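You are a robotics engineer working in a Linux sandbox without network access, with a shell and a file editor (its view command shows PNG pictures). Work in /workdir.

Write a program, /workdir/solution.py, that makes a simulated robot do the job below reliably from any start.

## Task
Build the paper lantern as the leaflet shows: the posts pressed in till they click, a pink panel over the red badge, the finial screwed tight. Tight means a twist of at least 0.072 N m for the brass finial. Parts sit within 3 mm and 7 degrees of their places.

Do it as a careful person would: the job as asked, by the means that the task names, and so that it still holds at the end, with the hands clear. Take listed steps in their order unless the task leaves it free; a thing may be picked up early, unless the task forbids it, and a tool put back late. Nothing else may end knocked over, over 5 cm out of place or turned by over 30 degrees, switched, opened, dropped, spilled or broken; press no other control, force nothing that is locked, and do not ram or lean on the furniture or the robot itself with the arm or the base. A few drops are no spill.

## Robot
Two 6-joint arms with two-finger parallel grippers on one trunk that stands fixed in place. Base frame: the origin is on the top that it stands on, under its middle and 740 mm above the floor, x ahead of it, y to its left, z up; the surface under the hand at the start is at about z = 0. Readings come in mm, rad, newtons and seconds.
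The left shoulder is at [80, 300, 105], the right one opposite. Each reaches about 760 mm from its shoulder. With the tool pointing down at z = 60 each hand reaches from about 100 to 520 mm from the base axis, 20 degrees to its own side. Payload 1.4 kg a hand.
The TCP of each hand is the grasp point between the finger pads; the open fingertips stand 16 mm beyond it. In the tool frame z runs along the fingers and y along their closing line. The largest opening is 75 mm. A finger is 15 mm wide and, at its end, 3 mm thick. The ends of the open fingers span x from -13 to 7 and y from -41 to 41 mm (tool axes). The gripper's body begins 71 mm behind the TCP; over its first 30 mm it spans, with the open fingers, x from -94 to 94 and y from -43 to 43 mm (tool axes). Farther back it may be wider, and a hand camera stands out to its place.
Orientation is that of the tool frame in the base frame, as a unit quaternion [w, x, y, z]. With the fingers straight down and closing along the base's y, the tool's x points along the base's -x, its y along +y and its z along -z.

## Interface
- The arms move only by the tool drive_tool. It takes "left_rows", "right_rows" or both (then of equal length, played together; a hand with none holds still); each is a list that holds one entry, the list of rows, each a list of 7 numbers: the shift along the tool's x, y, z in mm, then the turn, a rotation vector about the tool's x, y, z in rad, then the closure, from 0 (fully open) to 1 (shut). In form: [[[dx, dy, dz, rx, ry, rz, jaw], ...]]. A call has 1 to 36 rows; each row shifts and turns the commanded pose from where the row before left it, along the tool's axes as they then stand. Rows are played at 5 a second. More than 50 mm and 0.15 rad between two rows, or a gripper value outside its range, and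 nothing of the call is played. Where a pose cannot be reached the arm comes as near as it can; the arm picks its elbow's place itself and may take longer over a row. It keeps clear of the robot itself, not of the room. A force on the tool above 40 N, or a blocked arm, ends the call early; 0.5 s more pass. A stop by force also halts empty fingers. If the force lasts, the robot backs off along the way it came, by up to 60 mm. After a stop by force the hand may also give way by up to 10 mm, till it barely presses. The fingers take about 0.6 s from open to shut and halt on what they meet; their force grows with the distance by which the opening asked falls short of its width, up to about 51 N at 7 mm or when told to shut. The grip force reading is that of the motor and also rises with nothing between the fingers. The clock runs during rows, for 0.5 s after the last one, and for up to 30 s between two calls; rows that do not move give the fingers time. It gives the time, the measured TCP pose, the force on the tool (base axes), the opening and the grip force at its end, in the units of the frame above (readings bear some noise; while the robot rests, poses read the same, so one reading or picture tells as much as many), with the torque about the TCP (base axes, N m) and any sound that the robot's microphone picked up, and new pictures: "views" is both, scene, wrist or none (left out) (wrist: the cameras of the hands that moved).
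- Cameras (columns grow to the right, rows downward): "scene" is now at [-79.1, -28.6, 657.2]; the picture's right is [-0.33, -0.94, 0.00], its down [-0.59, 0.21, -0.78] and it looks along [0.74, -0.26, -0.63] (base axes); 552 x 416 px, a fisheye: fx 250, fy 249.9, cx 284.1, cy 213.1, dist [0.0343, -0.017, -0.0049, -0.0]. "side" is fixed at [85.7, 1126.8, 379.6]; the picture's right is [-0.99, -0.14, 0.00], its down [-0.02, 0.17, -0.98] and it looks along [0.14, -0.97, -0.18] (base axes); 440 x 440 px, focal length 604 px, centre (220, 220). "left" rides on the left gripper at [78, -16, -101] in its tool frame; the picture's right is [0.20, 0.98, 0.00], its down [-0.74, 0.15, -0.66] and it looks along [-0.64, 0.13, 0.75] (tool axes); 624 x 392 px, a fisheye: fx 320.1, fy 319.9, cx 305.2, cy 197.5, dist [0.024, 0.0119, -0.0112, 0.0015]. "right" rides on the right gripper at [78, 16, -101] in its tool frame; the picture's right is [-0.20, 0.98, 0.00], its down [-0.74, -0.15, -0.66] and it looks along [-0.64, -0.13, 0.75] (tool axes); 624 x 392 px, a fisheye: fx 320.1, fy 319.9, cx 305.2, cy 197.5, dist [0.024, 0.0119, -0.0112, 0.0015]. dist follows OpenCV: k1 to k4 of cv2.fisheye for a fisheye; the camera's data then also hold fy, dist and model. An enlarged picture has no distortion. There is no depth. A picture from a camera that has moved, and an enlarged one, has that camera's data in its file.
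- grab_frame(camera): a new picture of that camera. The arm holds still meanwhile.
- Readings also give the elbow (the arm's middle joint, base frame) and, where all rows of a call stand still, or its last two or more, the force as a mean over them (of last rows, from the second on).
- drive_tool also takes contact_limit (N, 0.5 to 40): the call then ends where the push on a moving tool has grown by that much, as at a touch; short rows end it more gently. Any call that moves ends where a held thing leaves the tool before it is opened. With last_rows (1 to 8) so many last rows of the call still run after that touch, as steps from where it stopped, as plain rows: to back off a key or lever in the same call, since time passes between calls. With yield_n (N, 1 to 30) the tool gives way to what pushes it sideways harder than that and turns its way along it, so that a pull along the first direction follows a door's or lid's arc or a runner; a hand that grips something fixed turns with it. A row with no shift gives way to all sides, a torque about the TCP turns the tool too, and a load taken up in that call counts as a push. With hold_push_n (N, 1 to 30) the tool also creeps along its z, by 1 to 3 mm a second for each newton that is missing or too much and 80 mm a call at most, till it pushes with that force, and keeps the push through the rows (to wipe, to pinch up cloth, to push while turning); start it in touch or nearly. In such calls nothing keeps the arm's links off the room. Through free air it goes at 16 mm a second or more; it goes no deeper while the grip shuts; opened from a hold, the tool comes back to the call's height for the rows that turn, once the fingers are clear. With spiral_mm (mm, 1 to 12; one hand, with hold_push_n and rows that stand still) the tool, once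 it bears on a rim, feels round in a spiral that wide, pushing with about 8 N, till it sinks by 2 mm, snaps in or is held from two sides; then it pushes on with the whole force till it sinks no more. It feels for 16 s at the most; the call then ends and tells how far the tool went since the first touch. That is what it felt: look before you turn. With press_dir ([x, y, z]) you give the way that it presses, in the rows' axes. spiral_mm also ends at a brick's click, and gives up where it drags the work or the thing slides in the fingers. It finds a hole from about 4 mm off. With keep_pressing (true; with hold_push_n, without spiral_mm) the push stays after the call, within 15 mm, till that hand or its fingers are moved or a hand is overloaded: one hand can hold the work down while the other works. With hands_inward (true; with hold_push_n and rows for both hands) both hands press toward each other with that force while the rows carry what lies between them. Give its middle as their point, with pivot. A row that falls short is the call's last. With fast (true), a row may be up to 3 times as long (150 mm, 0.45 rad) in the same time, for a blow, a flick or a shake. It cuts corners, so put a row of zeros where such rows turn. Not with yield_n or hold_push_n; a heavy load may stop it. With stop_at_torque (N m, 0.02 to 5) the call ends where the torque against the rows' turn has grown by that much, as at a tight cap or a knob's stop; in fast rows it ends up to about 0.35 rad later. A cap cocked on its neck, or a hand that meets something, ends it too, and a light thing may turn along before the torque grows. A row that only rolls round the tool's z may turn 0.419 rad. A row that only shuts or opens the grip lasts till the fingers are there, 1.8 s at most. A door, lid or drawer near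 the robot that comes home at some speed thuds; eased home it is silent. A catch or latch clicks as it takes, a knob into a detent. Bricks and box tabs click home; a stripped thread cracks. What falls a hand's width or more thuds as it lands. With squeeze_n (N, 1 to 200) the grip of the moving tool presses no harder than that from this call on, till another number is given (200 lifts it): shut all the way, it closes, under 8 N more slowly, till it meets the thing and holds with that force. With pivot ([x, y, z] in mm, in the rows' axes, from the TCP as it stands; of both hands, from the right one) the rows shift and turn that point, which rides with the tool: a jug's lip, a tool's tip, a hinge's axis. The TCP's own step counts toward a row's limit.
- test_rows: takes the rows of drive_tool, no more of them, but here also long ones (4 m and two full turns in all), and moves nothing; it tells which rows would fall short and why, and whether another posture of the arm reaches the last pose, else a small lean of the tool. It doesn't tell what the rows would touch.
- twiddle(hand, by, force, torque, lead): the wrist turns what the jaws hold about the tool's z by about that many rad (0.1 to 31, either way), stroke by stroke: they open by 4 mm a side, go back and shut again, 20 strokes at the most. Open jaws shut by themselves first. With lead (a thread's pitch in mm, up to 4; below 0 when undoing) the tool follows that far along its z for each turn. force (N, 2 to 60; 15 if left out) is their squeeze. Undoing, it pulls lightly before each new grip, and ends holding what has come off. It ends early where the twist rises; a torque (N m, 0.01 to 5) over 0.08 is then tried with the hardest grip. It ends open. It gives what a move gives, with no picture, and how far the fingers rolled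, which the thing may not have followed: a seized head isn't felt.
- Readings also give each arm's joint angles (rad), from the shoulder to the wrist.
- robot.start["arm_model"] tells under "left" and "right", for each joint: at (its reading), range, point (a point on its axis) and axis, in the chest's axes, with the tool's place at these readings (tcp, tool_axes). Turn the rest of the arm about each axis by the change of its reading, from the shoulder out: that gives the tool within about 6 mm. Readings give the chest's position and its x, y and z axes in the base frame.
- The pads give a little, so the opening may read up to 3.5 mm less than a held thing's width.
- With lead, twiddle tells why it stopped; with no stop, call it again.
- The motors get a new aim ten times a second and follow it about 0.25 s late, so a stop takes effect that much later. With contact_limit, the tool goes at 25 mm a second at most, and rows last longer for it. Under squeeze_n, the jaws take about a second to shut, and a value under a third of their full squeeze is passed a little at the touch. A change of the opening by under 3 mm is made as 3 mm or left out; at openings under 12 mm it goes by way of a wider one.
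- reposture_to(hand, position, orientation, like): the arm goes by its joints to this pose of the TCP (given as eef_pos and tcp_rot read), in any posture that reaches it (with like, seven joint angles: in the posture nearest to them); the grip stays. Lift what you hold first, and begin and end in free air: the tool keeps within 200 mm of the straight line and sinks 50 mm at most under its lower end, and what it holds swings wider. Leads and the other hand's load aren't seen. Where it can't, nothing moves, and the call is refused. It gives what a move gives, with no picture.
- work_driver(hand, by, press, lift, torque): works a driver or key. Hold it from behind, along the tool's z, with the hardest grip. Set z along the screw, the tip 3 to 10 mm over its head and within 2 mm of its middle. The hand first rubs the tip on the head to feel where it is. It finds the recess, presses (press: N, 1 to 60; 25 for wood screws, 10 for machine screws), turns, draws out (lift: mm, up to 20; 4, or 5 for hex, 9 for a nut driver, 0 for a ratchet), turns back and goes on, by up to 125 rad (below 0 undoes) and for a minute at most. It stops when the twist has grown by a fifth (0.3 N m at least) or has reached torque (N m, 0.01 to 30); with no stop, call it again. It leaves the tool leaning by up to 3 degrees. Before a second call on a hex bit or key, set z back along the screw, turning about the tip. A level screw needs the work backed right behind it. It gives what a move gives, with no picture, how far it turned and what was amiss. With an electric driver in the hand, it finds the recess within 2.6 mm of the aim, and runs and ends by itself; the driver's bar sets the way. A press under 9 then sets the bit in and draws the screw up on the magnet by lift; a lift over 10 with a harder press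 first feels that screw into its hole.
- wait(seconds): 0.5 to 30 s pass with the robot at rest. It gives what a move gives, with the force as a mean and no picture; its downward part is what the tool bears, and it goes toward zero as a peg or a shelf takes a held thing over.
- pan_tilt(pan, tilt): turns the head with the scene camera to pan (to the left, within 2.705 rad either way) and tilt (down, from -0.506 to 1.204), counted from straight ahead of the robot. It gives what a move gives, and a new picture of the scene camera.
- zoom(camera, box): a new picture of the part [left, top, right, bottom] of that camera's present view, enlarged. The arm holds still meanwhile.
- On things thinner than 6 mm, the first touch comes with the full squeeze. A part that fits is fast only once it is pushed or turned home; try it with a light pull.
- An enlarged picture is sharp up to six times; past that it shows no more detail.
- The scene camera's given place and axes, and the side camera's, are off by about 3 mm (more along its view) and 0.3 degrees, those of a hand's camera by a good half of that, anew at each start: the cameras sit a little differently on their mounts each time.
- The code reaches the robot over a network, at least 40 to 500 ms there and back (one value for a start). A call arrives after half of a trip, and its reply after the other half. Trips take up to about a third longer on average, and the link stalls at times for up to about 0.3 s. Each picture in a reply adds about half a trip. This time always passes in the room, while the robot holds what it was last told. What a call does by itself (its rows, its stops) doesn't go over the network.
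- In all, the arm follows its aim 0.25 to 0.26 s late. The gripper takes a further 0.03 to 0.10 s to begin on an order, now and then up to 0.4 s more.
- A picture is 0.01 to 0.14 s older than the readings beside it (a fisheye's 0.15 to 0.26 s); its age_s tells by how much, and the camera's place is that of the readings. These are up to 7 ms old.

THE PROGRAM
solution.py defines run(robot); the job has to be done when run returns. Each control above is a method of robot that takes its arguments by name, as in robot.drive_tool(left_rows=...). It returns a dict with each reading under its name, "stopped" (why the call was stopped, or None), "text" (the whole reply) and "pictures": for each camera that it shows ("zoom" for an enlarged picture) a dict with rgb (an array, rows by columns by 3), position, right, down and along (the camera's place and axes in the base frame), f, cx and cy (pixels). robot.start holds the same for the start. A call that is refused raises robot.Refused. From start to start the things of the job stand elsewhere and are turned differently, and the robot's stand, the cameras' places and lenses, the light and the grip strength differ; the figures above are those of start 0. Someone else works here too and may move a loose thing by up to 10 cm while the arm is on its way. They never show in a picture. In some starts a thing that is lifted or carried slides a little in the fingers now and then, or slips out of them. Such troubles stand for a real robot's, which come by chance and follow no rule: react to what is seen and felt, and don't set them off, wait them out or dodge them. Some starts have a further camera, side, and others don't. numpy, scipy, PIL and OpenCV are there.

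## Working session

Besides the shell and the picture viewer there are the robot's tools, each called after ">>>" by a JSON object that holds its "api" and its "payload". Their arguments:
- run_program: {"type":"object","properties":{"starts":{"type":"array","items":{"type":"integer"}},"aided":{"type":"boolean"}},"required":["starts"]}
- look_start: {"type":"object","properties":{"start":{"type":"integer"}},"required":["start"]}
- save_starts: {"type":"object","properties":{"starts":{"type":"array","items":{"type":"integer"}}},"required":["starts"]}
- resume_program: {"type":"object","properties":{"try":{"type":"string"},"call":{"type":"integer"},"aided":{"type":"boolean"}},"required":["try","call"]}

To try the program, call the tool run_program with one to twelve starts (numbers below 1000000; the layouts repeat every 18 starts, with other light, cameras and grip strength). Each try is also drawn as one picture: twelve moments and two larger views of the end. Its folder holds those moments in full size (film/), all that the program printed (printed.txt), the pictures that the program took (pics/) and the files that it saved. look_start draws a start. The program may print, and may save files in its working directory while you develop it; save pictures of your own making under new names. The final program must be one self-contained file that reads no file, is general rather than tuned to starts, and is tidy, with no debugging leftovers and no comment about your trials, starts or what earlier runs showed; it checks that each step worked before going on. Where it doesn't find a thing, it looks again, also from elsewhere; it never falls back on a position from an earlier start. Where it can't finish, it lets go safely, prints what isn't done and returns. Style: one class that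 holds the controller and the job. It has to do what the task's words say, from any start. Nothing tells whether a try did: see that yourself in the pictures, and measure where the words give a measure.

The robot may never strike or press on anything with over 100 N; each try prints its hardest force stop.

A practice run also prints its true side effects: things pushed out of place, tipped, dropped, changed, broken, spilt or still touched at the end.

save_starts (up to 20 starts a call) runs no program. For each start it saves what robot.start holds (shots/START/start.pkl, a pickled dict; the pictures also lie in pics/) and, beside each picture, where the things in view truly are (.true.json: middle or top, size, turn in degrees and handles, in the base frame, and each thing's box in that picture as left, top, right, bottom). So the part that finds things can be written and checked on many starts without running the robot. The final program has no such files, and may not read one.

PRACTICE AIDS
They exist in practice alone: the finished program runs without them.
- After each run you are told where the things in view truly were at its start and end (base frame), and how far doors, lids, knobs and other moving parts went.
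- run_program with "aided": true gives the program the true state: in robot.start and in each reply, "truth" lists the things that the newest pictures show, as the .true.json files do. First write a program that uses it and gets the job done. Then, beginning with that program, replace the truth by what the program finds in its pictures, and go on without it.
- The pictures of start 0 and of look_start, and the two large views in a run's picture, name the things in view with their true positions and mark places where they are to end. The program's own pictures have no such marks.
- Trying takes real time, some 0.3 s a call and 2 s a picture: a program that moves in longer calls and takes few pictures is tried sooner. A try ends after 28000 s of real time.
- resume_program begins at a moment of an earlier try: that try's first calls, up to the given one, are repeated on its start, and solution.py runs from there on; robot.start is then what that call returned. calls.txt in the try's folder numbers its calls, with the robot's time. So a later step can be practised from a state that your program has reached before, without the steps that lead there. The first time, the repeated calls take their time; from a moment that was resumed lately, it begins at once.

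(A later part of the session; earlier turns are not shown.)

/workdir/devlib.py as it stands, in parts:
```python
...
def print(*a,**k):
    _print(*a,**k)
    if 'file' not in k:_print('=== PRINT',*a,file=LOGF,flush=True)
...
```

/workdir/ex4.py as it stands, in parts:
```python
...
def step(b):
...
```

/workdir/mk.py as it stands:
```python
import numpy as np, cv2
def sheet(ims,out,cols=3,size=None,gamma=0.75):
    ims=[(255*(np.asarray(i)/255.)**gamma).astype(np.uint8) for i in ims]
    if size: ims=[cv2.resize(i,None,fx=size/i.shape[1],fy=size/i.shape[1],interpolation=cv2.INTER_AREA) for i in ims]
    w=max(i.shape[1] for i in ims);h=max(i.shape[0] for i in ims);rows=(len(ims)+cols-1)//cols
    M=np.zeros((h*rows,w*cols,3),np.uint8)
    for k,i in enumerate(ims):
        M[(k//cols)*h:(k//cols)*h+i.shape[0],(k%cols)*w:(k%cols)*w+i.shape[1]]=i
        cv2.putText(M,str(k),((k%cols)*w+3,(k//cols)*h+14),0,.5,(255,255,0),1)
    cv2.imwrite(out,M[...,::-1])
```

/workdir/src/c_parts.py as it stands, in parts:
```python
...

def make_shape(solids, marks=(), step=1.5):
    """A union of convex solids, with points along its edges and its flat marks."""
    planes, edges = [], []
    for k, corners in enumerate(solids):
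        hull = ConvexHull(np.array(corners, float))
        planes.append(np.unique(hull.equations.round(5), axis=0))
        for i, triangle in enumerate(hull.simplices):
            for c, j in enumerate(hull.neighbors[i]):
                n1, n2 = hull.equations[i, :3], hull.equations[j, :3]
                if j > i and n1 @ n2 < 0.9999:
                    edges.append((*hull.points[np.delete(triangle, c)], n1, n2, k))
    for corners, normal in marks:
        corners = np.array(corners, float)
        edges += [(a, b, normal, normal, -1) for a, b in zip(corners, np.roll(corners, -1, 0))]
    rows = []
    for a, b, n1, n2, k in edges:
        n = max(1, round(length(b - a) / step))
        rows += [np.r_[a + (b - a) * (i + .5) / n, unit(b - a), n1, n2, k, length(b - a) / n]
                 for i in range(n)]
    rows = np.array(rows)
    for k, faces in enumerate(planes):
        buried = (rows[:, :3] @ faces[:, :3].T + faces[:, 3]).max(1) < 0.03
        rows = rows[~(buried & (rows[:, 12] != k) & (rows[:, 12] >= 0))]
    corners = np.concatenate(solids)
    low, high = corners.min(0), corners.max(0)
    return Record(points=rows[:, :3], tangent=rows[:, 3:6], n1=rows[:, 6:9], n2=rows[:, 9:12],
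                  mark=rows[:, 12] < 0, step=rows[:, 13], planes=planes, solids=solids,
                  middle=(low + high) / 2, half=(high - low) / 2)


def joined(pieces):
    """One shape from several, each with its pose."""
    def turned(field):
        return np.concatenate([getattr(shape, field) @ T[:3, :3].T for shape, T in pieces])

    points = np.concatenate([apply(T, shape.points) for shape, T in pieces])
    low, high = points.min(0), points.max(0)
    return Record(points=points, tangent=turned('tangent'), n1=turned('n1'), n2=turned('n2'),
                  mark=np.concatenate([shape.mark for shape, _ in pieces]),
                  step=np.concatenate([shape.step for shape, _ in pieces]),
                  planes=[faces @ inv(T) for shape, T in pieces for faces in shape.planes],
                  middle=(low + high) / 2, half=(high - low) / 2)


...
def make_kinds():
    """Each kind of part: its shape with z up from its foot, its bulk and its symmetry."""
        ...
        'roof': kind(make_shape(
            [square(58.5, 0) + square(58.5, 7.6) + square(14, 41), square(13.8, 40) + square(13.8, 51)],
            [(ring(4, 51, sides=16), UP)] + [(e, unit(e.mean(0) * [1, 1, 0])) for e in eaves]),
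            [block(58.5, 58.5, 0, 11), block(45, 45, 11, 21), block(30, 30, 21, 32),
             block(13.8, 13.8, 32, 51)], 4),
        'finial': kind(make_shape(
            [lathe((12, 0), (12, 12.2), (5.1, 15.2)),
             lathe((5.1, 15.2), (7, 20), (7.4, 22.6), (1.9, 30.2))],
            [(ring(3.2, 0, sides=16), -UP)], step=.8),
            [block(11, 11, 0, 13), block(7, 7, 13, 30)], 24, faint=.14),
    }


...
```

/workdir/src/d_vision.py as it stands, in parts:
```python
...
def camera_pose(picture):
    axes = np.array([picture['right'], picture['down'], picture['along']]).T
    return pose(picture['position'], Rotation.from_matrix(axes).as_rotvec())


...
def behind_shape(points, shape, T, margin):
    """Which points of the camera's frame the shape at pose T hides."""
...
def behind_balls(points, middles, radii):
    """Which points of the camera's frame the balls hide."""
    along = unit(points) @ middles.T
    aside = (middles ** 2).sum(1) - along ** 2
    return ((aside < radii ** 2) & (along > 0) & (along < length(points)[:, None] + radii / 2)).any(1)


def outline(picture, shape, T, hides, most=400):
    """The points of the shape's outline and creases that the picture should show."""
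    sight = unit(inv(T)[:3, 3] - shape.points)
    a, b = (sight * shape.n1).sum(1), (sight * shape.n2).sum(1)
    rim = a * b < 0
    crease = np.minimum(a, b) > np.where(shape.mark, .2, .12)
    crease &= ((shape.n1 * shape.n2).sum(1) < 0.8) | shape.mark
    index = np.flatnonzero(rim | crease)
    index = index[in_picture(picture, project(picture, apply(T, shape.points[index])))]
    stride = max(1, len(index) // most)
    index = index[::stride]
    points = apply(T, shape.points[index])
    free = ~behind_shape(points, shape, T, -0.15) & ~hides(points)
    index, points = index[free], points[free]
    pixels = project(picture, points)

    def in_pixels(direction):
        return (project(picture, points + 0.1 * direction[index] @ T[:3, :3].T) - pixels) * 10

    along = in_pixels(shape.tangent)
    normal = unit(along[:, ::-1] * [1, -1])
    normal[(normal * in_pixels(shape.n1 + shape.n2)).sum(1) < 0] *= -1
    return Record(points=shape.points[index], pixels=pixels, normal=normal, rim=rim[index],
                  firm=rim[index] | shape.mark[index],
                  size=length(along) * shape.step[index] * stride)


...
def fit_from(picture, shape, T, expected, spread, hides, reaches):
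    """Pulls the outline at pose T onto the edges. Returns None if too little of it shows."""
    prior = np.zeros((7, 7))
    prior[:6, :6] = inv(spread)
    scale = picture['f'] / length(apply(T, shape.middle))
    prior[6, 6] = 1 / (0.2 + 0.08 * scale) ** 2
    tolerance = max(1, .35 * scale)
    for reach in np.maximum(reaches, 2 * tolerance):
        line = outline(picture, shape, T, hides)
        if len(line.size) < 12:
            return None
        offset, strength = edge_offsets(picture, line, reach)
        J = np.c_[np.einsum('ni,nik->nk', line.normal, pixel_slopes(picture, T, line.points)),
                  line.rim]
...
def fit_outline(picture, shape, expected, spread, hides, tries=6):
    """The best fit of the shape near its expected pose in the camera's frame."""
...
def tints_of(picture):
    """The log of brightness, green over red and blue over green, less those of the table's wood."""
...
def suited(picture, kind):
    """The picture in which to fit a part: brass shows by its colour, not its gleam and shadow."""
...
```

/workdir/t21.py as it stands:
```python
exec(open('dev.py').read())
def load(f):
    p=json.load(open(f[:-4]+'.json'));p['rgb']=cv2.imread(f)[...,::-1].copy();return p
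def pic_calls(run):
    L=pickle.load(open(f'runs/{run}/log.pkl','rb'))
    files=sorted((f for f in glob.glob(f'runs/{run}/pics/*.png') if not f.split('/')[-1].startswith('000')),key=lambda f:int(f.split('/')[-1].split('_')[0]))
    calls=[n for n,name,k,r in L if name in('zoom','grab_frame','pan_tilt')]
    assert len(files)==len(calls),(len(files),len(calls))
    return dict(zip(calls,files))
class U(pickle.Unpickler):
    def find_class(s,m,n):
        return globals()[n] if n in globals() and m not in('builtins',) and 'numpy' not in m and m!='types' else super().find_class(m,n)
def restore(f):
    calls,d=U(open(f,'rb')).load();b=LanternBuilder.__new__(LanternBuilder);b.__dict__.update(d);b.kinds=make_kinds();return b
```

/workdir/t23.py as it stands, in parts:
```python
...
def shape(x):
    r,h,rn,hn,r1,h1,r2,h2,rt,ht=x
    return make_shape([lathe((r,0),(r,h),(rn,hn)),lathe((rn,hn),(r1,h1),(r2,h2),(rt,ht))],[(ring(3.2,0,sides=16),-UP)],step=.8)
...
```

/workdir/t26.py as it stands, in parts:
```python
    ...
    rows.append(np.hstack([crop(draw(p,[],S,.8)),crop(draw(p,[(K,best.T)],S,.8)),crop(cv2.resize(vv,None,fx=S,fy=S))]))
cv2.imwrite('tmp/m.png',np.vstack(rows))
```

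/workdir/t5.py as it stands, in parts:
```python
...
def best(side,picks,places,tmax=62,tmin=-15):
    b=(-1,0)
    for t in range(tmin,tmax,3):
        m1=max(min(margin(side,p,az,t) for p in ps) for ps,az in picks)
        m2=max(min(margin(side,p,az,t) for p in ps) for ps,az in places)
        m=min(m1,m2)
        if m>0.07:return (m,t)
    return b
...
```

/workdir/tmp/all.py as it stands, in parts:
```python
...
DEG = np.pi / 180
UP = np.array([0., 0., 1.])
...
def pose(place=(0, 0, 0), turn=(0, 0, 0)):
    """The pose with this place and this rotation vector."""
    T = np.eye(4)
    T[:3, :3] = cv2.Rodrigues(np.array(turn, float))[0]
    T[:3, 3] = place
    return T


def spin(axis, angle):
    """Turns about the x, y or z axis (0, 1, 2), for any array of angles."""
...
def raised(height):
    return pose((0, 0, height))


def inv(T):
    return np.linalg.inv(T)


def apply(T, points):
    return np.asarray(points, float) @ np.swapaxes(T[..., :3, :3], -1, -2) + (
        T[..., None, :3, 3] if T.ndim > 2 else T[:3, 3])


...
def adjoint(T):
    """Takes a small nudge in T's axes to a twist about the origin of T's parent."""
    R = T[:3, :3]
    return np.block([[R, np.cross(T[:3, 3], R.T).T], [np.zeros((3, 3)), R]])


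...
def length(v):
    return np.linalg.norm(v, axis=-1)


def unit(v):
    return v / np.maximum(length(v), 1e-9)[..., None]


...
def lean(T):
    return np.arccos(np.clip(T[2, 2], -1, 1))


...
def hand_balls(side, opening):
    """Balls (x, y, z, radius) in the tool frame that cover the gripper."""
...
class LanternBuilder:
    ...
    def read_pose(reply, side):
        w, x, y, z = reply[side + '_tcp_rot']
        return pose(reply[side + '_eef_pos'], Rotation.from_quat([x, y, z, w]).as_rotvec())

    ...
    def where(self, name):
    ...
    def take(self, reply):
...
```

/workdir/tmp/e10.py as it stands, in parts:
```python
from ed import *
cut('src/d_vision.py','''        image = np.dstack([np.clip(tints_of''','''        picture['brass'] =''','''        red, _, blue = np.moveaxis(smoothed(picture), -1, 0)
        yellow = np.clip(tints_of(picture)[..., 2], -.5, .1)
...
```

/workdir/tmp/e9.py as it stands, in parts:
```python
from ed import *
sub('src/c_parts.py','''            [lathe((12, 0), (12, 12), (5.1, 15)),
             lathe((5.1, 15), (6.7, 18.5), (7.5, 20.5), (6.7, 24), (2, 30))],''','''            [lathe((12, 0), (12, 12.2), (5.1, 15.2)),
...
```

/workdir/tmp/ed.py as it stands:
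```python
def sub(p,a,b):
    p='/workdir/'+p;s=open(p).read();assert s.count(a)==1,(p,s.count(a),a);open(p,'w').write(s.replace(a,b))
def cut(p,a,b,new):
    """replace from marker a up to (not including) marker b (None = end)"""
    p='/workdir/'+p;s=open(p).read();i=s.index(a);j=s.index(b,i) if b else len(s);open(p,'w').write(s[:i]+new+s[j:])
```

```bash
cd /workdir && awk '/#620 t/,/#716 t/' runs/029_start10/log.txt | grep -E "move 1 |TWIST" | cut -c1-200 | sed -e 's/way.*trim/trim/' | paste - - | sed -E 's/.*qerr ([^t]*) trim.* F ([^w]*) w.*TWIST ([0-9.-]*) w ([0-9.]*) hd ([0-9]*) g ([0-9.]*).*/\5 tw \3 g \6 qerr \1 F \2/' | cut -c1-150
```

```text
   #622 t1102 r move 1 at 314.6 -56.0 208.9 qerr -0.7 3.3 6.2 -15.1 -0.3 -10.2 trim -0.5 -0.2 0.6 -3.9 5.6 8.5 off 2.7 1.5 -2.0 F 3.4 1.8 1.3 w 33.2	 
   #624 t1104 r move 1 at 311.1 -57.0 210.4 qerr 1.8 -1.4 3.4 -1.8 -0.9 3.2 trim -0.1 -4.6 -0.4 6.0 4.4 15.1 off -0.9 0.5 -0.4 F 2.3 0.5 1.0 w 33.0	  
#625 t1106    TWIST 0.054 w 33.0 hd 52 g 0.1 	   #626 t1107 r move 1 at 310.8 -56.5 210.5 qerr -1.6 1.2 -2.0 2.2 -9.4 -2.8 trim -0.1 -4.6 -0.4 6.0 4.4
#626 t1107    TWIST 0.088 w 33.0 hd 49 g 0.1 	   #627 t1108 r move 1 at 310.4 -56.7 210.4 qerr -0.4 2.8 -4.5 6.0 -4.2 1.6 trim -0.1 -4.6 -0.4 6.0 4.4 
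#627 t1108    TWIST 0.083 w 33.0 hd 46 g 0.0 	   #628 t1109 r move 1 at 310.2 -57.1 210.6 qerr -1.2 -6.2 7.1 -3.8 -3.3 0.6 trim -0.1 -4.6 -0.4 6.0 4.4
#628 t1109    TWIST 0.079 w 33.0 hd 43 g 0.1 	   #629 t1110 r move 1 at 309.2 -57.3 211.8 qerr 2.4 -3.9 -1.8 6.8 3.5 1.9 trim -0.1 -4.6 -0.4 6.0 4.4 1
#629 t1110    TWIST 0.059 w 33.0 hd 40 g 0.0 	   #630 t1112 r move 1 at 309.3 -56.7 212.0 qerr -2.6 -4.0 -1.8 4.9 -7.8 -0.9 trim -0.1 -4.6 -0.4 6.0 4.
#630 t1112    TWIST 0.052 w 33.0 hd 37 g 0.1 	   #632 t1114 r move 1 at 311.1 -58.8 212.4 qerr -1.6 -4.2 -1.2 5.3 -0.0 3.1 trim 1.4 -3.6 3.1 1.2 6.3 1
   #633 t1115 r move 1 at 311.3 -58.4 211.2 qerr -0.4 0.8 -3.4 7.0 1.4 3.1 trim 2.3 -1.4 3.7 -1.4 6.3 10.8 off -0.6 -0.9 0.3 F 0.0 -0.5 1.5 w 33.0	   
#636 t1118    TWIST 0.116 w 23.2 hd 52 g 23.3 [(' base', -96.0, 0, 13.0), (' roof', -7.0, 0, 167.0), ('inial', -121.0, 0, 207.0)]	   #637 t1120 r move
#638 t1120    TWIST 0.183 w 23.2 hd 49 g 23.6 [(' base', -96.0, 0, 13.0), (' roof', -7.0, 0, 167.0), ('inial', -124.0, 0, 207.0)]	   #639 t1121 r move
#640 t1121    TWIST 0.110 w 23.2 hd 46 g 23.2 [(' base', -96.0, 0, 13.0), (' roof', -7.0, 0, 167.0), ('inial', -127.0, 0, 207.0)]	   #641 t1122 r move
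#642 t1122    TWIST 0.099 w 23.2 hd 43 g 23.2 [(' base', -96.0, 0, 13.0), (' roof', -7.0, 0, 166.0), ('inial', -130.0, 0, 207.0)]	   #643 t1124 r move
#644 t1124    TWIST 0.121 w 23.2 hd 40 g 23.1 [(' base', -96.0, 0, 13.0), (' roof', -7.0, 0, 166.0), ('inial', -133.0, 0, 207.0)]	   #645 t1125 r move
#646 t1125    TWIST 0.093 w 23.2 hd 37 g 23.6 [(' base', -96.0, 0, 13.0), (' roof', -7.0, 0, 166.0), ('inial', -136.0, 0, 207.0)]	   #647 t1126 r move
#648 t1126    TWIST 0.110 w 23.2 hd 34 g 23.1 [(' base', -96.0, 0, 13.0), (' roof', -7.0, 0, 167.0), ('inial', -139.0, 0, 207.0)]	   #649 t1128 r move
#650 t1128    TWIST 0.130 w 23.2 hd 31 g 23.3 [(' base', -96.0, 0, 13.0), (' roof', -7.0, 0, 167.0), ('inial', -142.0, 0, 207.0)]	   #653 t1132 r move
   #654 t1133 r move 1 at 312.5 -56.5 211.0 qerr 0.8 -0.5 1.5 -5.8 -0.2 0.2 trim 1.5 -1.5 3.3 -2.0 6.4 6.0 off 0.6 0.9 0.1 F 1.7 1.9 0.7 w 33.2	   #65
#657 t1136    TWIST 0.151 w 22.6 hd 52 g 35.0 [(' base', -96.0, 0, 13.0), (' roof', -7.0, 0, 167.0), ('inial', -143.0, 0, 207.0)]	   #658 t1137 r move
#659 t1137    TWIST 0.112 w 22.6 hd 49 g 34.7 [(' base', -96.0, 0, 13.0), (' roof', -7.0, 0, 166.0), ('inial', -146.0, 0, 207.0)]	   #660 t1138 r move
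#661 t1138    TWIST 0.160 w 22.6 hd 46 g 34.4 [(' base', -96.0, 0, 13.0), (' roof', -7.0, 0, 166.0), ('inial', -149.0, 0, 207.0)]	   #662 t1140 r move
#663 t1140    TWIST 0.169 w 22.6 hd 43 g 34.9 [(' base', -96.0, 0, 13.0), (' roof', -7.0, 0, 166.0), ('inial', -152.0, 0, 207.0)]	   #664 t1141 r move
#665 t1141    TWIST 0.212 w 22.6 hd 40 g 34.6 [(' base', -96.0, 0, 13.0), (' roof', -7.0, 0, 166.0), ('inial', -154.0, 0, 207.0)]	   #666 t1143 r move
#667 t1143    TWIST 0.292 w 22.6 hd 37 g 35.5 [(' base', -96.0, 0, 13.0), (' roof', -8.0, 0, 166.0), ('inial', -155.0, 0, 207.0)]	   #671 t1148 r move
#672 t1148    TWIST 0.165 w 23.0 hd 53 g 12.1 [(' base', -96.0, 0, 13.0), (' roof', -8.0, 0, 167.0), ('inial', -155.0, 0, 207.0)]	   #673 t1150 r move
#674 t1150    TWIST 0.174 w 23.0 hd 48 g 13.0 [(' base', -96.0, 0, 13.0), (' roof', -8.0, 0, 167.0), ('inial', -155.0, 0, 207.0)]	   #675 t1151 r move
#676 t1151    TWIST 0.191 w 22.8 hd 43 g 12.2 [(' base', -96.0, 0, 13.0), (' roof', -8.0, 0, 167.0), ('inial', -155.0, 0, 207.0)]	   #677 t1153 r move
#678 t1153    TWIST 0.209 w 23.0 hd 38 g 12.6 [(' base', -96.0, 0, 13.0), (' roof', -8.0, 0, 167.0), ('inial', -155.0, 0, 207.0)]	   #679 t1154 r move
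#680 t1154    TWIST 0.250 w 23.2 hd 33 g 13.6 [(' base', -96.0, 0, 13.0), (' roof', -8.0, 0, 167.0), ('inial', -155.0, 0, 207.0)]	   #681 t1156 r move
#682 t1156    TWIST 0.269 w 23.4 hd 28 g 11.4 [(' base', -96.0, 0, 13.0), (' roof', -8.0, 0, 167.0), ('inial', -155.0, 0, 207.0)]	   #687 t1163 r move
#688 t1163    TWIST 0.133 w 23.0 hd 53 g 17.2 [(' base', -96.0, 0, 13.0), (' roof', -8.0, 0, 166.0), ('inial', -155.0, 0, 207.0)]	   #689 t1164 r move
#690 t1164    TWIST 0.225 w 22.8 hd 48 g 16.0 [(' base', -96.0, 0, 13.0), (' roof', -8.0, 0, 166.0), ('inial', -157.0, 0, 207.0)]	   #691 t1165 r move
#692 t1165    TWIST 0.241 w 22.8 hd 43 g 16.2 [(' base', -96.0, 0, 13.0), (' roof', -8.0, 0, 166.0), ('inial', -161.0, 0, 207.0)]	   #693 t1167 r move
#694 t1167    TWIST 0.187 w 22.8 hd 38 g 16.3 [(' base', -96.0, 0, 13.0), (' roof', -8.0, 0, 166.0), ('inial', -165.0, 0, 207.0)]	   #695 t1168 r move
#696 t1168    TWIST 0.223 w 22.8 hd 33 g 16.5 [(' base', -96.0, 0, 13.0), (' roof', -8.0, 0, 166.0), ('inial', -166.0, 0, 207.0)]	   #697 t1170 r move
#698 t1170    TWIST 0.170 w 22.8 hd 28 g 17.0 [(' base', -96.0, 0, 13.0), (' roof', -8.0, 0, 167.0), ('inial', -167.0, 0, 207.0)]	   #703 t1176 r move
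#704 t1176    TWIST 0.210 w 23.2 hd 53 g 29.5 [(' base', -96.0, 0, 13.0), (' roof', -8.0, 0, 167.0), ('inial', -167.0, 0, 207.0)]	   #705 t1178 r move
#706 t1178    TWIST 0.200 w 22.8 hd 48 g 28.4 [(' base', -96.0, 0, 13.0), (' roof', -8.0, 0, 167.0), ('inial', -167.0, 0, 207.0)]	   #707 t1179 r move
#708 t1179    TWIST 0.198 w 22.8 hd 43 g 27.2 [(' base', -96.0, 0, 13.0), (' roof', -8.0, 0, 167.0), ('inial', -167.0, 0, 207.0)]	   #709 t1181 r move
#710 t1181    TWIST 0.220 w 22.6 hd 38 g 26.7 [(' base', -96.0, 0, 13.0), (' roof', -8.0, 0, 167.0), ('inial', -168.0, 0, 207.0)]	   #711 t1182 r move
#712 t1182    TWIST 0.286 w 22.8 hd 33 g 27.5 [(' base', -97.0, 0, 13.0), (' roof', -9.0, 0, 167.0), ('inial', -170.0, 0, 207.0)]	   #713 t1183 r move
#714 t1183    TWIST 0.396 w 22.8 hd 28 g 27.9 [(' base', -101.0, 0, 13.0), (' roof', -13.0, 0, 167.0), ('inial', -174.0, 0, 207.0)]	
```

```bash
cd /workdir && for r in 020_start1 025_start5 028_start40 028_start44 029_start10 029_start7 029_start11; do echo $r; grep -E "see .* finial|loose finial" runs/$r/log.txt | sed -E 's/ +/ /g; s/^ ?#([0-9]+) t[0-9]+ see ([a-z]*)[- ]?[a-z]* finial (True|False|None) sc ([0-9.]+) sh ([0-9]+).*/\1:\2:\3:\4/; s/^#([0-9]+) t[0-9]+ loose finial ([a-z]*).* merit ([0-9.]*) score ([0-9.]*) share ([0-9.]*).*lean ([0-9]*)/\1:L\2:m\3,s\4,l\6/' | head -44| tr '\n' ' '; echo; done
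```

```text
020_start1
339:right:True:0.71 341:right:True:0.71 348:close:True:0.74 352:right:False:0.38 356:close:True:0.64 363:right:True:0.42 367:close:True:0.64 371:right:True:0.46 375:close:True:0.61 378:right:True:0.42 383:close:True:0.49 402:close:True:0.52 424:close:True:0.52 443:close:True:0.54 483:close:True:0.50 502:close:True:0.60 525:right:False:0.29 
025_start5
15:Lscene:m0.89,s0.65,l90 16:Lscene:m0.79,s0.55,l88 16:scene:True:0.54 416:right:False:0.20 418:scene:False:0.26 424:Lscene:m0.85,s0.61,l90 426:Lscene:m0.78,s0.54,l88 426:scene:True:0.61 429:right:False:0.40 430:scene:True:0.58 432:right:True:0.44 445:Lright:m0.82,s0.58,l0 445:right:True:0.59 450:left:True:0.55 452:left:True:0.65 462:close:True:0.66 467:left:False:0.37 471:close:True:0.65 476:left:False:0.33 481:close:True:0.52 501:close:True:0.47 522:close:True:0.54 542:close:True:0.47 562:close:True:0.55 582:close:True:0.53 
028_start40
23:Lscene:m0.99,s0.75,l90 24:Lscene:m0.94,s0.70,l91 24:scene:True:0.72 425:right:True:0.63 428:right:True:0.46 444:Lright:m0.96,s0.72,l1 444:right:True:0.77 446:right:True:0.50 448:right:True:0.54 456:close:True:0.55 461:right:False:0.37 465:close:True:0.52 469:right:False:0.31 473:close:True:0.43 477:right:True:0.49 482:close:True:0.49 503:close:True:0.49 523:close:True:0.50 545:close:True:0.47 566:close:True:0.50 585:close:True:0.53 623:close:True:0.53 
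028_start44
15:Lscene:m1.01,s0.77,l90 16:Lscene:m0.92,s0.68,l91 16:scene:True:0.69 344:right:False:0.02 346:scene:False:0.05 348:Lscene:m0.88,s0.64,l114 349:Lscene:m0.69,s0.45,l89 350:Lscene:m0.88,s0.64,l90 351:Lscene:m0.69,s0.45,l89 356:Lscene:m0.88,s0.64,l114 357:Lscene:m0.72,s0.48,l89 357:scene:True:0.51 359:right:True:0.64 361:right:True:0.49 372:Lright:m0.92,s0.68,l1 372:right:True:0.71 377:left:False:0.37 378:scene:True:0.49 380:left:True:0.48 389:close:True:0.56 394:left:False:0.40 398:close:True:0.53 403:left:False:0.29 408:close:True:0.45 428:close:True:0.47 448:close:True:0.46 467:close:True:0.45 487:close:True:0.52 509:close:True:0.47 
029_start10
22:Lscene:m1.02,s0.78,l90 23:Lscene:m1.02,s0.78,l90 23:scene:True:0.79 356:right:True:0.65 359:right:False:0.40 360:right:True:0.54 371:Lright:m0.80,s0.56,l1 371:right:True:0.57 374:right:True:0.70 376:right:True:0.63 383:close:True:0.66 387:right:False:0.30 391:close:True:0.66 395:right:False:0.30 400:close:True:0.56 421:close:True:0.54 442:close:True:0.57 465:close:True:0.56 486:close:True:0.53 541:close:True:0.49 615:close:True:0.59 
029_start7
18:Lscene:m0.35,s0.29,l114 18:Lscene:m0.47,s0.47,l114 18:Lscene:m0.48,s0.44,l114 18:Lscene:m0.40,s0.36,l90 18:Lscene:m0.47,s0.44,l114 18:Lscene:m0.37,s0.32,l90 28:Lscene:m0.86,s0.62,l90 29:Lscene:m0.79,s0.55,l89 29:scene:True:0.59 357:right:True:0.66 360:right:True:0.51 376:Lright:m1.01,s0.77,l1 376:right:True:0.81 378:right:False:0.29 379:scene:True:0.42 381:right:False:0.30 382:right:False:0.31 383:scene:True:0.62 391:close:True:0.54 395:right:False:0.26 399:close:True:0.49 406:right:False:0.27 411:close:False:0.38 
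029_start11
22:Lscene:m0.99,s0.75,l0 23:Lscene:m0.79,s0.55,l3 23:scene:True:0.59 331:right:False:0.07 332:scene:False:0.12 335:Lscene:m0.92,s0.68,l1 336:Lscene:m0.86,s0.62,l3 336:scene:True:0.63 338:right:False:0.27 339:scene:None:0.64 342:Lscene:m0.94,s0.70,l1 343:Lscene:m0.82,s0.58,l3 343:scene:True:0.60 346:right:False:0.29 347:scene:None:0.77 350:Lscene:m0.93,s0.69,l1 351:Lscene:m0.83,s0.59,l3 351:scene:True:0.61 354:right:False:0.26 355:scene:None:0.92 358:Lscene:m0.94,s0.70,l1 359:Lscene:m0.83,s0.60,l3 359:scene:True:0.61 362:right:False:0.33 363:scene:None:0.89 366:Lscene:m0.93,s0.69,l1 367:Lscene:m0.84,s0.60,l3 367:scene:True:0.62 370:right:False:0.27 371:scene:None:0.86 374:Lscene:m0.94,s0.70,l1 375:Lscene:m0.84,s0.60,l3 375:scene:True:0.62 378:right:False:0.31 382:Lscene:m0.93,s0.70,l1 383:Lscene:m0.84,s0.60,l3 383:scene:True:0.61 386:right:False:0.28 387:scene:None:0.82 
```

```bash
cd /workdir && cat dev.py && cat > t27.py <<'E'
exec(open('t21.py').read())
items=[('025_start5',429),('025_start5',467),('028_start44',377),('029_start10',359),('029_start7',378),('029_start7',381),('029_start7',411),('029_start7',395),('029_start11',338),('028_start40',473)]
rows=[]
for run,c in items:
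    P=pic_calls(run);p=load(P[c])
    f=glob.glob(f'runs/{run}/fit_{c:03d}*.jpg')[0];d=cv2.imread(f).astype(int)
    red=(d[...,2]>170)&(d[...,1]<70)&(d[...,0]<70);t=tints_of(p)
    if red.sum()<10:red=(d[...,1]>200)&(d[...,2]<90)&(d[...,0]<90)
    ys,xs=np.nonzero(red);u=np.int64([np.median(xs),np.median(ys)]);r=int(max(45,1.3*np.percentile(abs(ys-u[1]),90)+20))
    def crop(im):
        im=np.pad(im,((200,200),(200,200),(0,0)));return cv2.resize(im[200+u[1]-r:200+u[1]+r,200+u[0]-r:200+u[0]+r].astype(np.uint8),(230,230),interpolation=cv2.INTER_CUBIC)
    v=suited(p,'finial')['smooth'];vv=np.clip((v[...,:1]+50)*4,0,255).repeat(3,2)
    rows.append(np.hstack([crop(p['rgb'][...,::-1]),crop(d),crop(vv)]))
cv2.imwrite('tmp/m.png',np.hstack([np.vstack(rows[:5]),np.vstack(rows[5:])]))
E
python t27.py
```

```text
import glob,pickle,json,time
open('/workdir/tmp/all.py','w').write(''.join(open(f).read()+'\n' for f in sorted(glob.glob('/workdir/src/[a-y]_*.py'))));exec(compile(open('/workdir/tmp/all.py').read(),'/workdir/tmp/all.py','exec'))
from mk import sheet
np.set_printoptions(precision=2,suppress=True,linewidth=170)
def truth(s):
    th={}
    for f in sorted(glob.glob(f'/workdir/shots/{s}/pics/*.true.json')):
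        for t in json.load(open(f))['things']: th[(t['name'],tuple(t.get('centre',[])))]=t
    return list(th.values())
def read_pose(r,side):
    w,x,y,z=r[side+'_tcp_rot'];return pose(r[side+'_eef_pos'],Rotation.from_quat([x,y,z,w]).as_rotvec())
def nothing(p):return np.zeros(len(p),bool)
def draw(pic,items,scale=1,gamma=.7):
    im=cv2.resize((255*(pic['rgb']/255.)**gamma).astype(np.uint8),None,fx=scale,fy=scale,interpolation=cv2.INTER_CUBIC)
    for it in items:
        line=it if not isinstance(it,tuple) else outline(pic,it[0],it[1],nothing,2000)
        for u in line.pixels: cv2.circle(im,tuple(np.round((u+.5)*scale-.5).astype(int)),1 if scale>1 else 0,(0,255,0),-1)
    return im
numpy/_core/fromnumeric.py:3860: RuntimeWarning: Mean of empty slice.
  return _methods._mean(a, axis=axis, dtype=dtype,
numpy/_core/_methods.py:144: RuntimeWarning: invalid value encountered in scalar divide
  ret = ret.dtype.type(ret / rcount)
Traceback (most recent call last):
  File "/workdir/t27.py", line 9, in <module>
    ys,xs=np.nonzero(red);u=np.int64([np.median(xs),np.median(ys)]);r=int(max(45,1.3*np.percentile(abs(ys-u[1]),90)+20))
                            ~~~~~~~~^^^^^^^^^^^^^^^^^^^^^^^^^^^^^^^
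ValueError: cannot convert float NaN to integer
```

View /workdir/tmp/m.png

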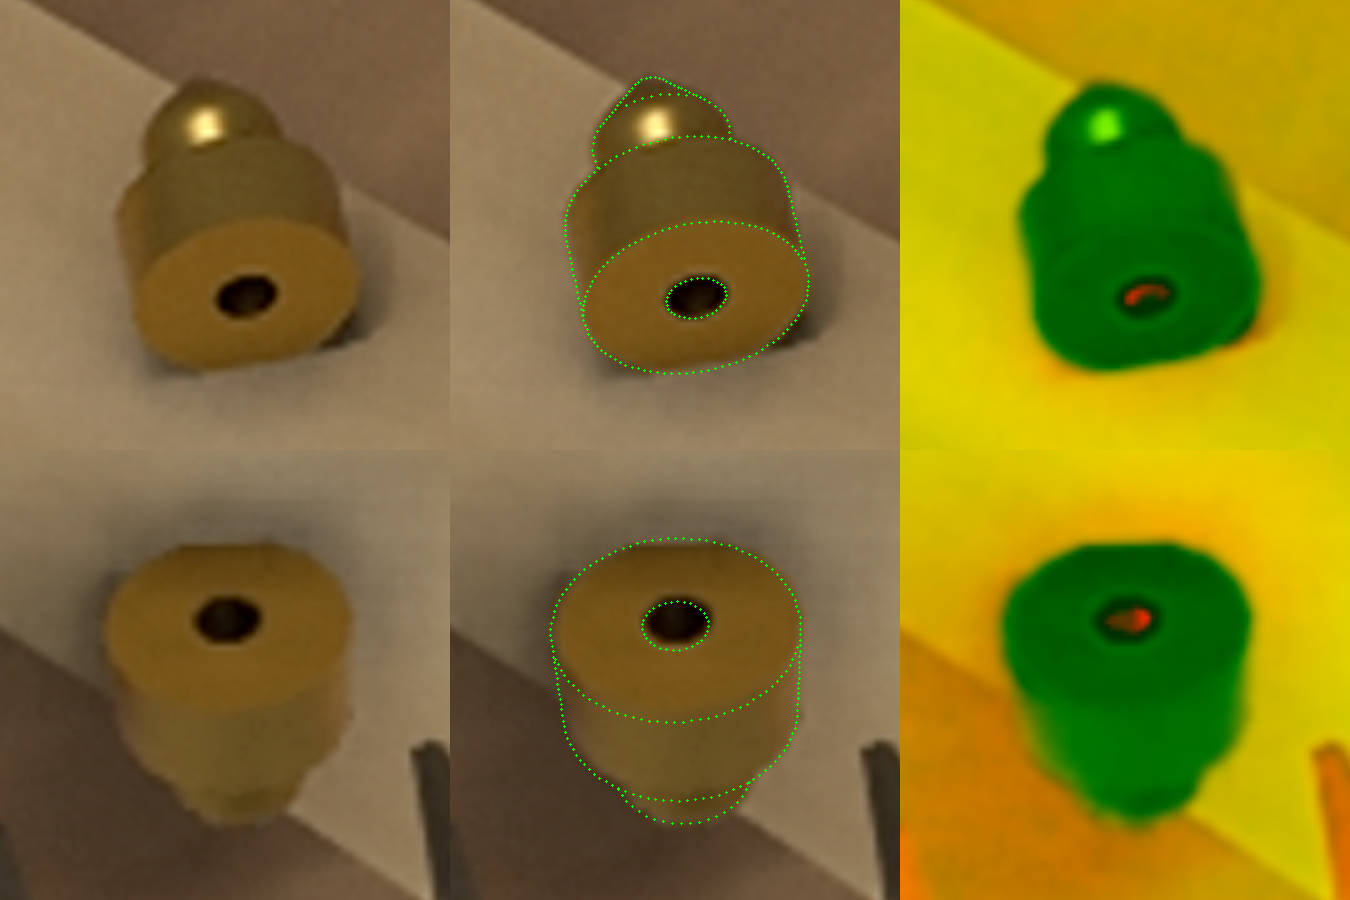

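```bash
cd /workdir && cat > t27.py <<'E'
exec(open('t21.py').read())
items=[('025_start5',429),('025_start5',467),('028_start44',377),('029_start10',359),('029_start7',378),('029_start7',381),('029_start7',411),('029_start7',395),('028_start40',428),('028_start40',473)]
rows=[]
for run,c in items:
    P=pic_calls(run);p=load(P[c])
    f=glob.glob(f'runs/{run}/fit_{c:03d}*.jpg')[0];d=cv2.imread(f).astype(int)
    t=tints_of(p);m=cv2.blur(((t[...,2]<-.3)&(t[...,0]>-1.5)).astype(np.float32),(31,31));y,x=np.unravel_index(cv2.blur(m,(31,31)).argmax(),m.shape)
    u=np.int64([x,y]);r=int(60*p['f']/320) if p['f']<400 else 200
    def crop(im):
        im=np.pad(im,((200,200),(200,200),(0,0)));return cv2.resize(im[200+u[1]-r:200+u[1]+r,200+u[0]-r:200+u[0]+r].astype(np.uint8),(230,230),interpolation=cv2.INTER_CUBIC)
    v=suited(p,'finial')['smooth'];vv=np.clip((v[...,:1]+50)*4,0,255).repeat(3,2)
    rows.append(np.hstack([crop(p['rgb'][...,::-1]),crop(d),crop(vv)]))
cv2.imwrite('tmp/m.png',np.hstack([np.vstack(rows[:5]),np.vstack(rows[5:])]))
E
python t27.py
```

```text
(no output)
```

View /workdir/tmp/m.png

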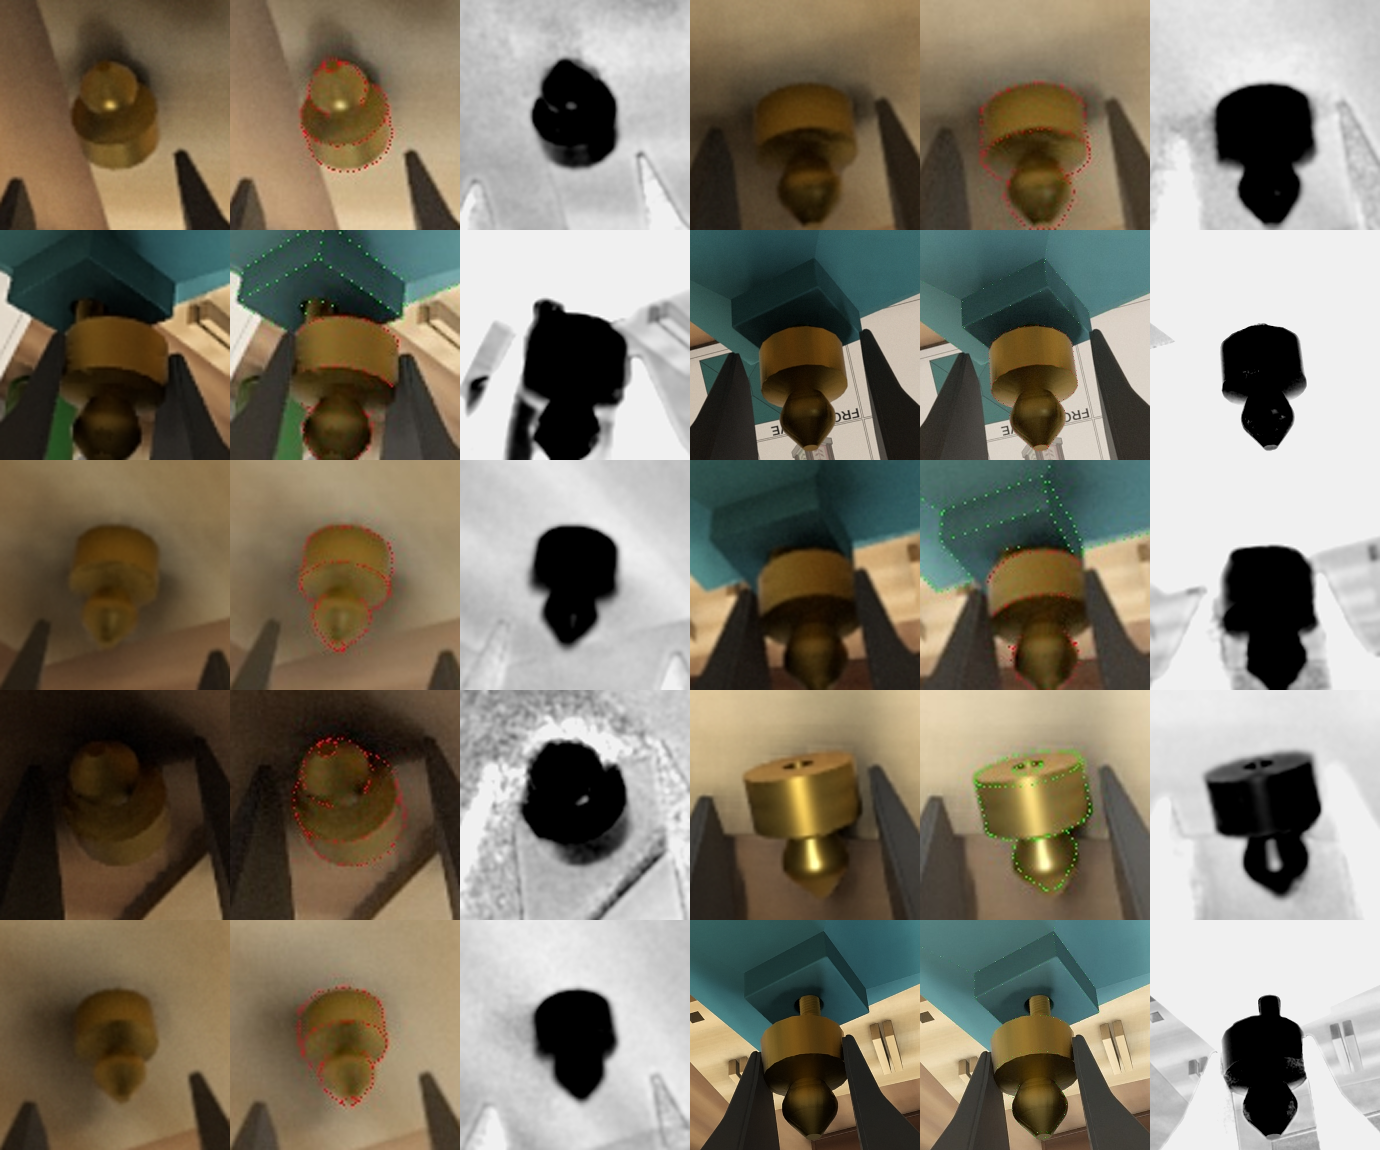

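```bash
cd /workdir && cp -r src old/src_ctx8 && cat > tmp/e11.py <<'E'
from ed import *
sub('src/c_parts.py','''def make_shape(solids, marks=(), step=1.5):
    """A union of convex solids, with points along its edges and its flat marks."""''','''def make_shape(solids, marks=(), step=1.5, glossy=False):
    """A union of convex solids, with points along its edges and its flat marks.

    Of a glossy one, only the silhouette and the marks show clearly.
    """''')
sub('src/c_parts.py','''planes=planes, solids=solids,
                  middle''','''planes=planes, solids=solids,
                  glossy=glossy, middle''')
sub('src/c_parts.py','''for faces in shape.planes],
                  middle''','''for faces in shape.planes],
                  glossy=False, middle''')
sub('src/c_parts.py','-UP)], step=.8),','-UP)], step=.8, glossy=True),')
sub('src/d_vision.py','''    return Record(points=shape.points[index], pixels=pixels, normal=normal, rim=rim[index],
                  firm=rim[index] | shape.mark[index],
                  size=length(along) * shape.step[index] * stride)''','''    rim, mark, size = rim[index], shape.mark[index], length(along) * shape.step[index] * stride
    if shape.glossy:
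        beyond = 2 * (points + unit(shape.n1 + shape.n2)[index] @ T[:3, :3].T)
        rim &= ~behind_shape(beyond, shape, T, 0)
        size *= np.where(rim | mark, 1.3, .3)
    return Record(points=shape.points[index], pixels=pixels, normal=normal, rim=rim,
                  firm=rim | mark, size=size)''')
sub('src/d_vision.py',"prior[6, 6] = 1 / (0.2 + 0.08 * scale) ** 2","prior[6, 6] = 1 / (0.2 + 0.08 * scale + .5 * shape.glossy) ** 2")
E
(cd tmp && python e11.py) && cat > t28.py <<'E'
exec(open('t21.py').read())
import sys,re
RUNS=('025_start5','028_start40','028_start44','029_start10','029_start7','029_start11')
if not glob.glob('tmp/fin.pkl'):
  D=[]
  for run in RUNS:
    P=pic_calls(run);L=pickle.load(open(f'runs/{run}/log.pkl','rb'));b=restore(f'runs/{run}/ck_end.pkl')
    seen=[(int(m[1]),m[2],m[3],float(m[4])) for m in re.finditer(r'#(\d+) t\d+ see (\w+).* finial (True|False) sc ([\d.]+)',open(f'runs/{run}/log.txt').read())]
    for c,cam,ok,sc in seen[:16]:
        if cam=='scene' or sc<.22:continue
        p=load(P[c]);C=camera_pose(p)
        for n,name,k,r in L:
            if n<c and 'left_eef_pos' in r:last=r
        b.take(last);side=min(b.arms,key=lambda s:length(np.array(last[s+'_eef_pos'])-C[:3,3]))
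        arm=b.arms[side];G=inv(C)@b.read_pose(last,side)
        hb=hand_balls(side,arm.width);mid=apply(G,hb[:,:3]);out=length(mid)>hb[:,3]+12
        t=tints_of(p);s=p['f']/150;m=cv2.GaussianBlur(((t[...,2]<-.3)&(t[...,0]>-1.8)).astype(np.float32),(0,0),6*s);y,x=np.unravel_index(m.argmax(),m.shape)
        ray=unit(np.array([(x-p['cx'])/p['f'],(y-p['cy'])/p['f'],1]))
        if 'dist' in p:
            v=np.array([(x-p['cx'])/p['f'],(y-p['cy'])/p['f']]);a=length(v);ray=np.r_[unit(v)*np.sin(a),np.cos(a)]
        D.append(Record(run=run,c=c,cam=cam,ok=ok,sc=sc,f=P[c],mid=mid[out],rad=hb[out,3]+2.5,ray=ray,T=None))
  K=make_kinds()['finial'].shape
  for d in D:
    p=load(d.f);C=camera_pose(p);v=suited(p,'finial');h=lambda q:behind_balls(q,d.mid,d.rad);best=None
    for l,az in [(0,0)]+([(90,a) for a in range(0,360,30)] if d.cam!='close' else []):
      for dist in (135,170):
        T=pose(d.ray*dist)@pose(turn=Rotation.from_matrix((inv(C)@spin(2,az*DEG)@spin(1,l*DEG))[:3,:3]).as_rotvec())@raised(-11)
        A=adjoint(inv(T)@pose(d.ray*dist));sp=A@np.diag([3,3,3,.12,.12,.12])**2@A.T;u=np.r_[T[:3,:3].T@d.ray,0,0,0];sp+=np.outer(u,u)*15**2
        f=fit_outline(v,K,T,sp,h,2)
        if f and f.shown>90 and (not best or f.score>best.score):best=f
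    d.T=best and best.T;print(d.run,d.c,d.cam,d.ok,d.sc,best and '%.2f lean %.0f'%(best.score,lean(C@best.T)/DEG),flush=True)
  pickle.dump(D,open('tmp/fin.pkl','wb'))
E
time python t28.py | paste - - 
```

```text
025_start5 429 right False 0.4 0.76 lean 88	025_start5 432 right True 0.44 0.68 lean 89
025_start5 445 right True 0.59 0.87 lean 1	025_start5 450 left True 0.55 0.85 lean 1
025_start5 452 left True 0.65 0.77 lean 2	025_start5 462 close True 0.66 0.88 lean 2
025_start5 467 left False 0.37 0.56 lean 2	025_start5 471 close True 0.65 0.87 lean 2
025_start5 476 left False 0.33 0.67 lean 2	025_start5 481 close True 0.52 0.79 lean 3
025_start5 501 close True 0.47 0.77 lean 3	028_start40 425 right True 0.63 0.67 lean 86
028_start40 428 right True 0.46 0.74 lean 84	028_start40 444 right True 0.77 0.87 lean 1
028_start40 446 right True 0.5 0.83 lean 4	028_start40 448 right True 0.54 0.74 lean 4
028_start40 456 close True 0.55 0.82 lean 6	028_start40 461 right False 0.37 0.69 lean 2
028_start40 465 close True 0.52 0.82 lean 6	028_start40 469 right False 0.31 0.64 lean 1
028_start40 473 close True 0.43 0.75 lean 3	028_start40 477 right True 0.49 0.71 lean 2
028_start40 482 close True 0.49 0.82 lean 5	028_start40 503 close True 0.49 0.86 lean 5
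028_start40 523 close True 0.5 0.86 lean 5	028_start40 545 close True 0.47 0.85 lean 5
028_start44 359 right True 0.64 0.74 lean 88	028_start44 361 right True 0.49 0.59 lean 86
028_start44 372 right True 0.71 0.74 lean 3	028_start44 377 left False 0.37 0.78 lean 1
028_start44 380 left True 0.48 0.75 lean 2	028_start44 389 close True 0.56 0.85 lean 1
028_start44 394 left False 0.4 0.58 lean 89	028_start44 398 close True 0.53 0.86 lean 1
028_start44 403 left False 0.29 0.56 lean 4	028_start44 408 close True 0.45 0.75 lean 3
028_start44 428 close True 0.47 0.77 lean 3	029_start10 356 right True 0.65 0.77 lean 88
029_start10 359 right False 0.4 0.69 lean 87	029_start10 360 right True 0.54 0.68 lean 87
029_start10 371 right True 0.57 0.86 lean 4	029_start10 374 right True 0.7 0.90 lean 5
029_start10 376 right True 0.63 0.74 lean 5	029_start10 383 close True 0.66 0.86 lean 5
029_start10 387 right False 0.3 0.61 lean 4	029_start10 391 close True 0.66 0.87 lean 3
029_start10 395 right False 0.3 0.65 lean 1	029_start10 400 close True 0.56 0.86 lean 5
029_start10 421 close True 0.54 0.85 lean 5	029_start10 442 close True 0.57 0.88 lean 5
029_start10 465 close True 0.56 0.88 lean 5	029_start10 486 close True 0.53 0.88 lean 5
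029_start7 357 right True 0.66 0.70 lean 92	029_start7 360 right True 0.51 0.64 lean 87
029_start7 376 right True 0.81 0.89 lean 1	029_start7 378 right False 0.29 0.87 lean 1
029_start7 381 right False 0.3 0.81 lean 1	029_start7 382 right False 0.31 0.80 lean 2
029_start7 391 close True 0.54 0.89 lean 2	029_start7 395 right False 0.26 0.59 lean 4
029_start7 399 close True 0.49 0.82 lean 3	029_start7 406 right False 0.27 0.73 lean 0
029_start7 411 close False 0.38 0.79 lean 2	029_start11 338 right False 0.27 0.55 lean 87
029_start11 346 right False 0.29 0.61 lean 88	029_start11 354 right False 0.26 0.53 lean 88
029_start11 362 right False 0.33 0.59 lean 86	029_start11 370 right False 0.27 0.61 lean 87
029_start11 378 right False 0.31 0.57 lean 87	
real	1m19.940s
user	1m18.393s
sys	0m0.574s
```

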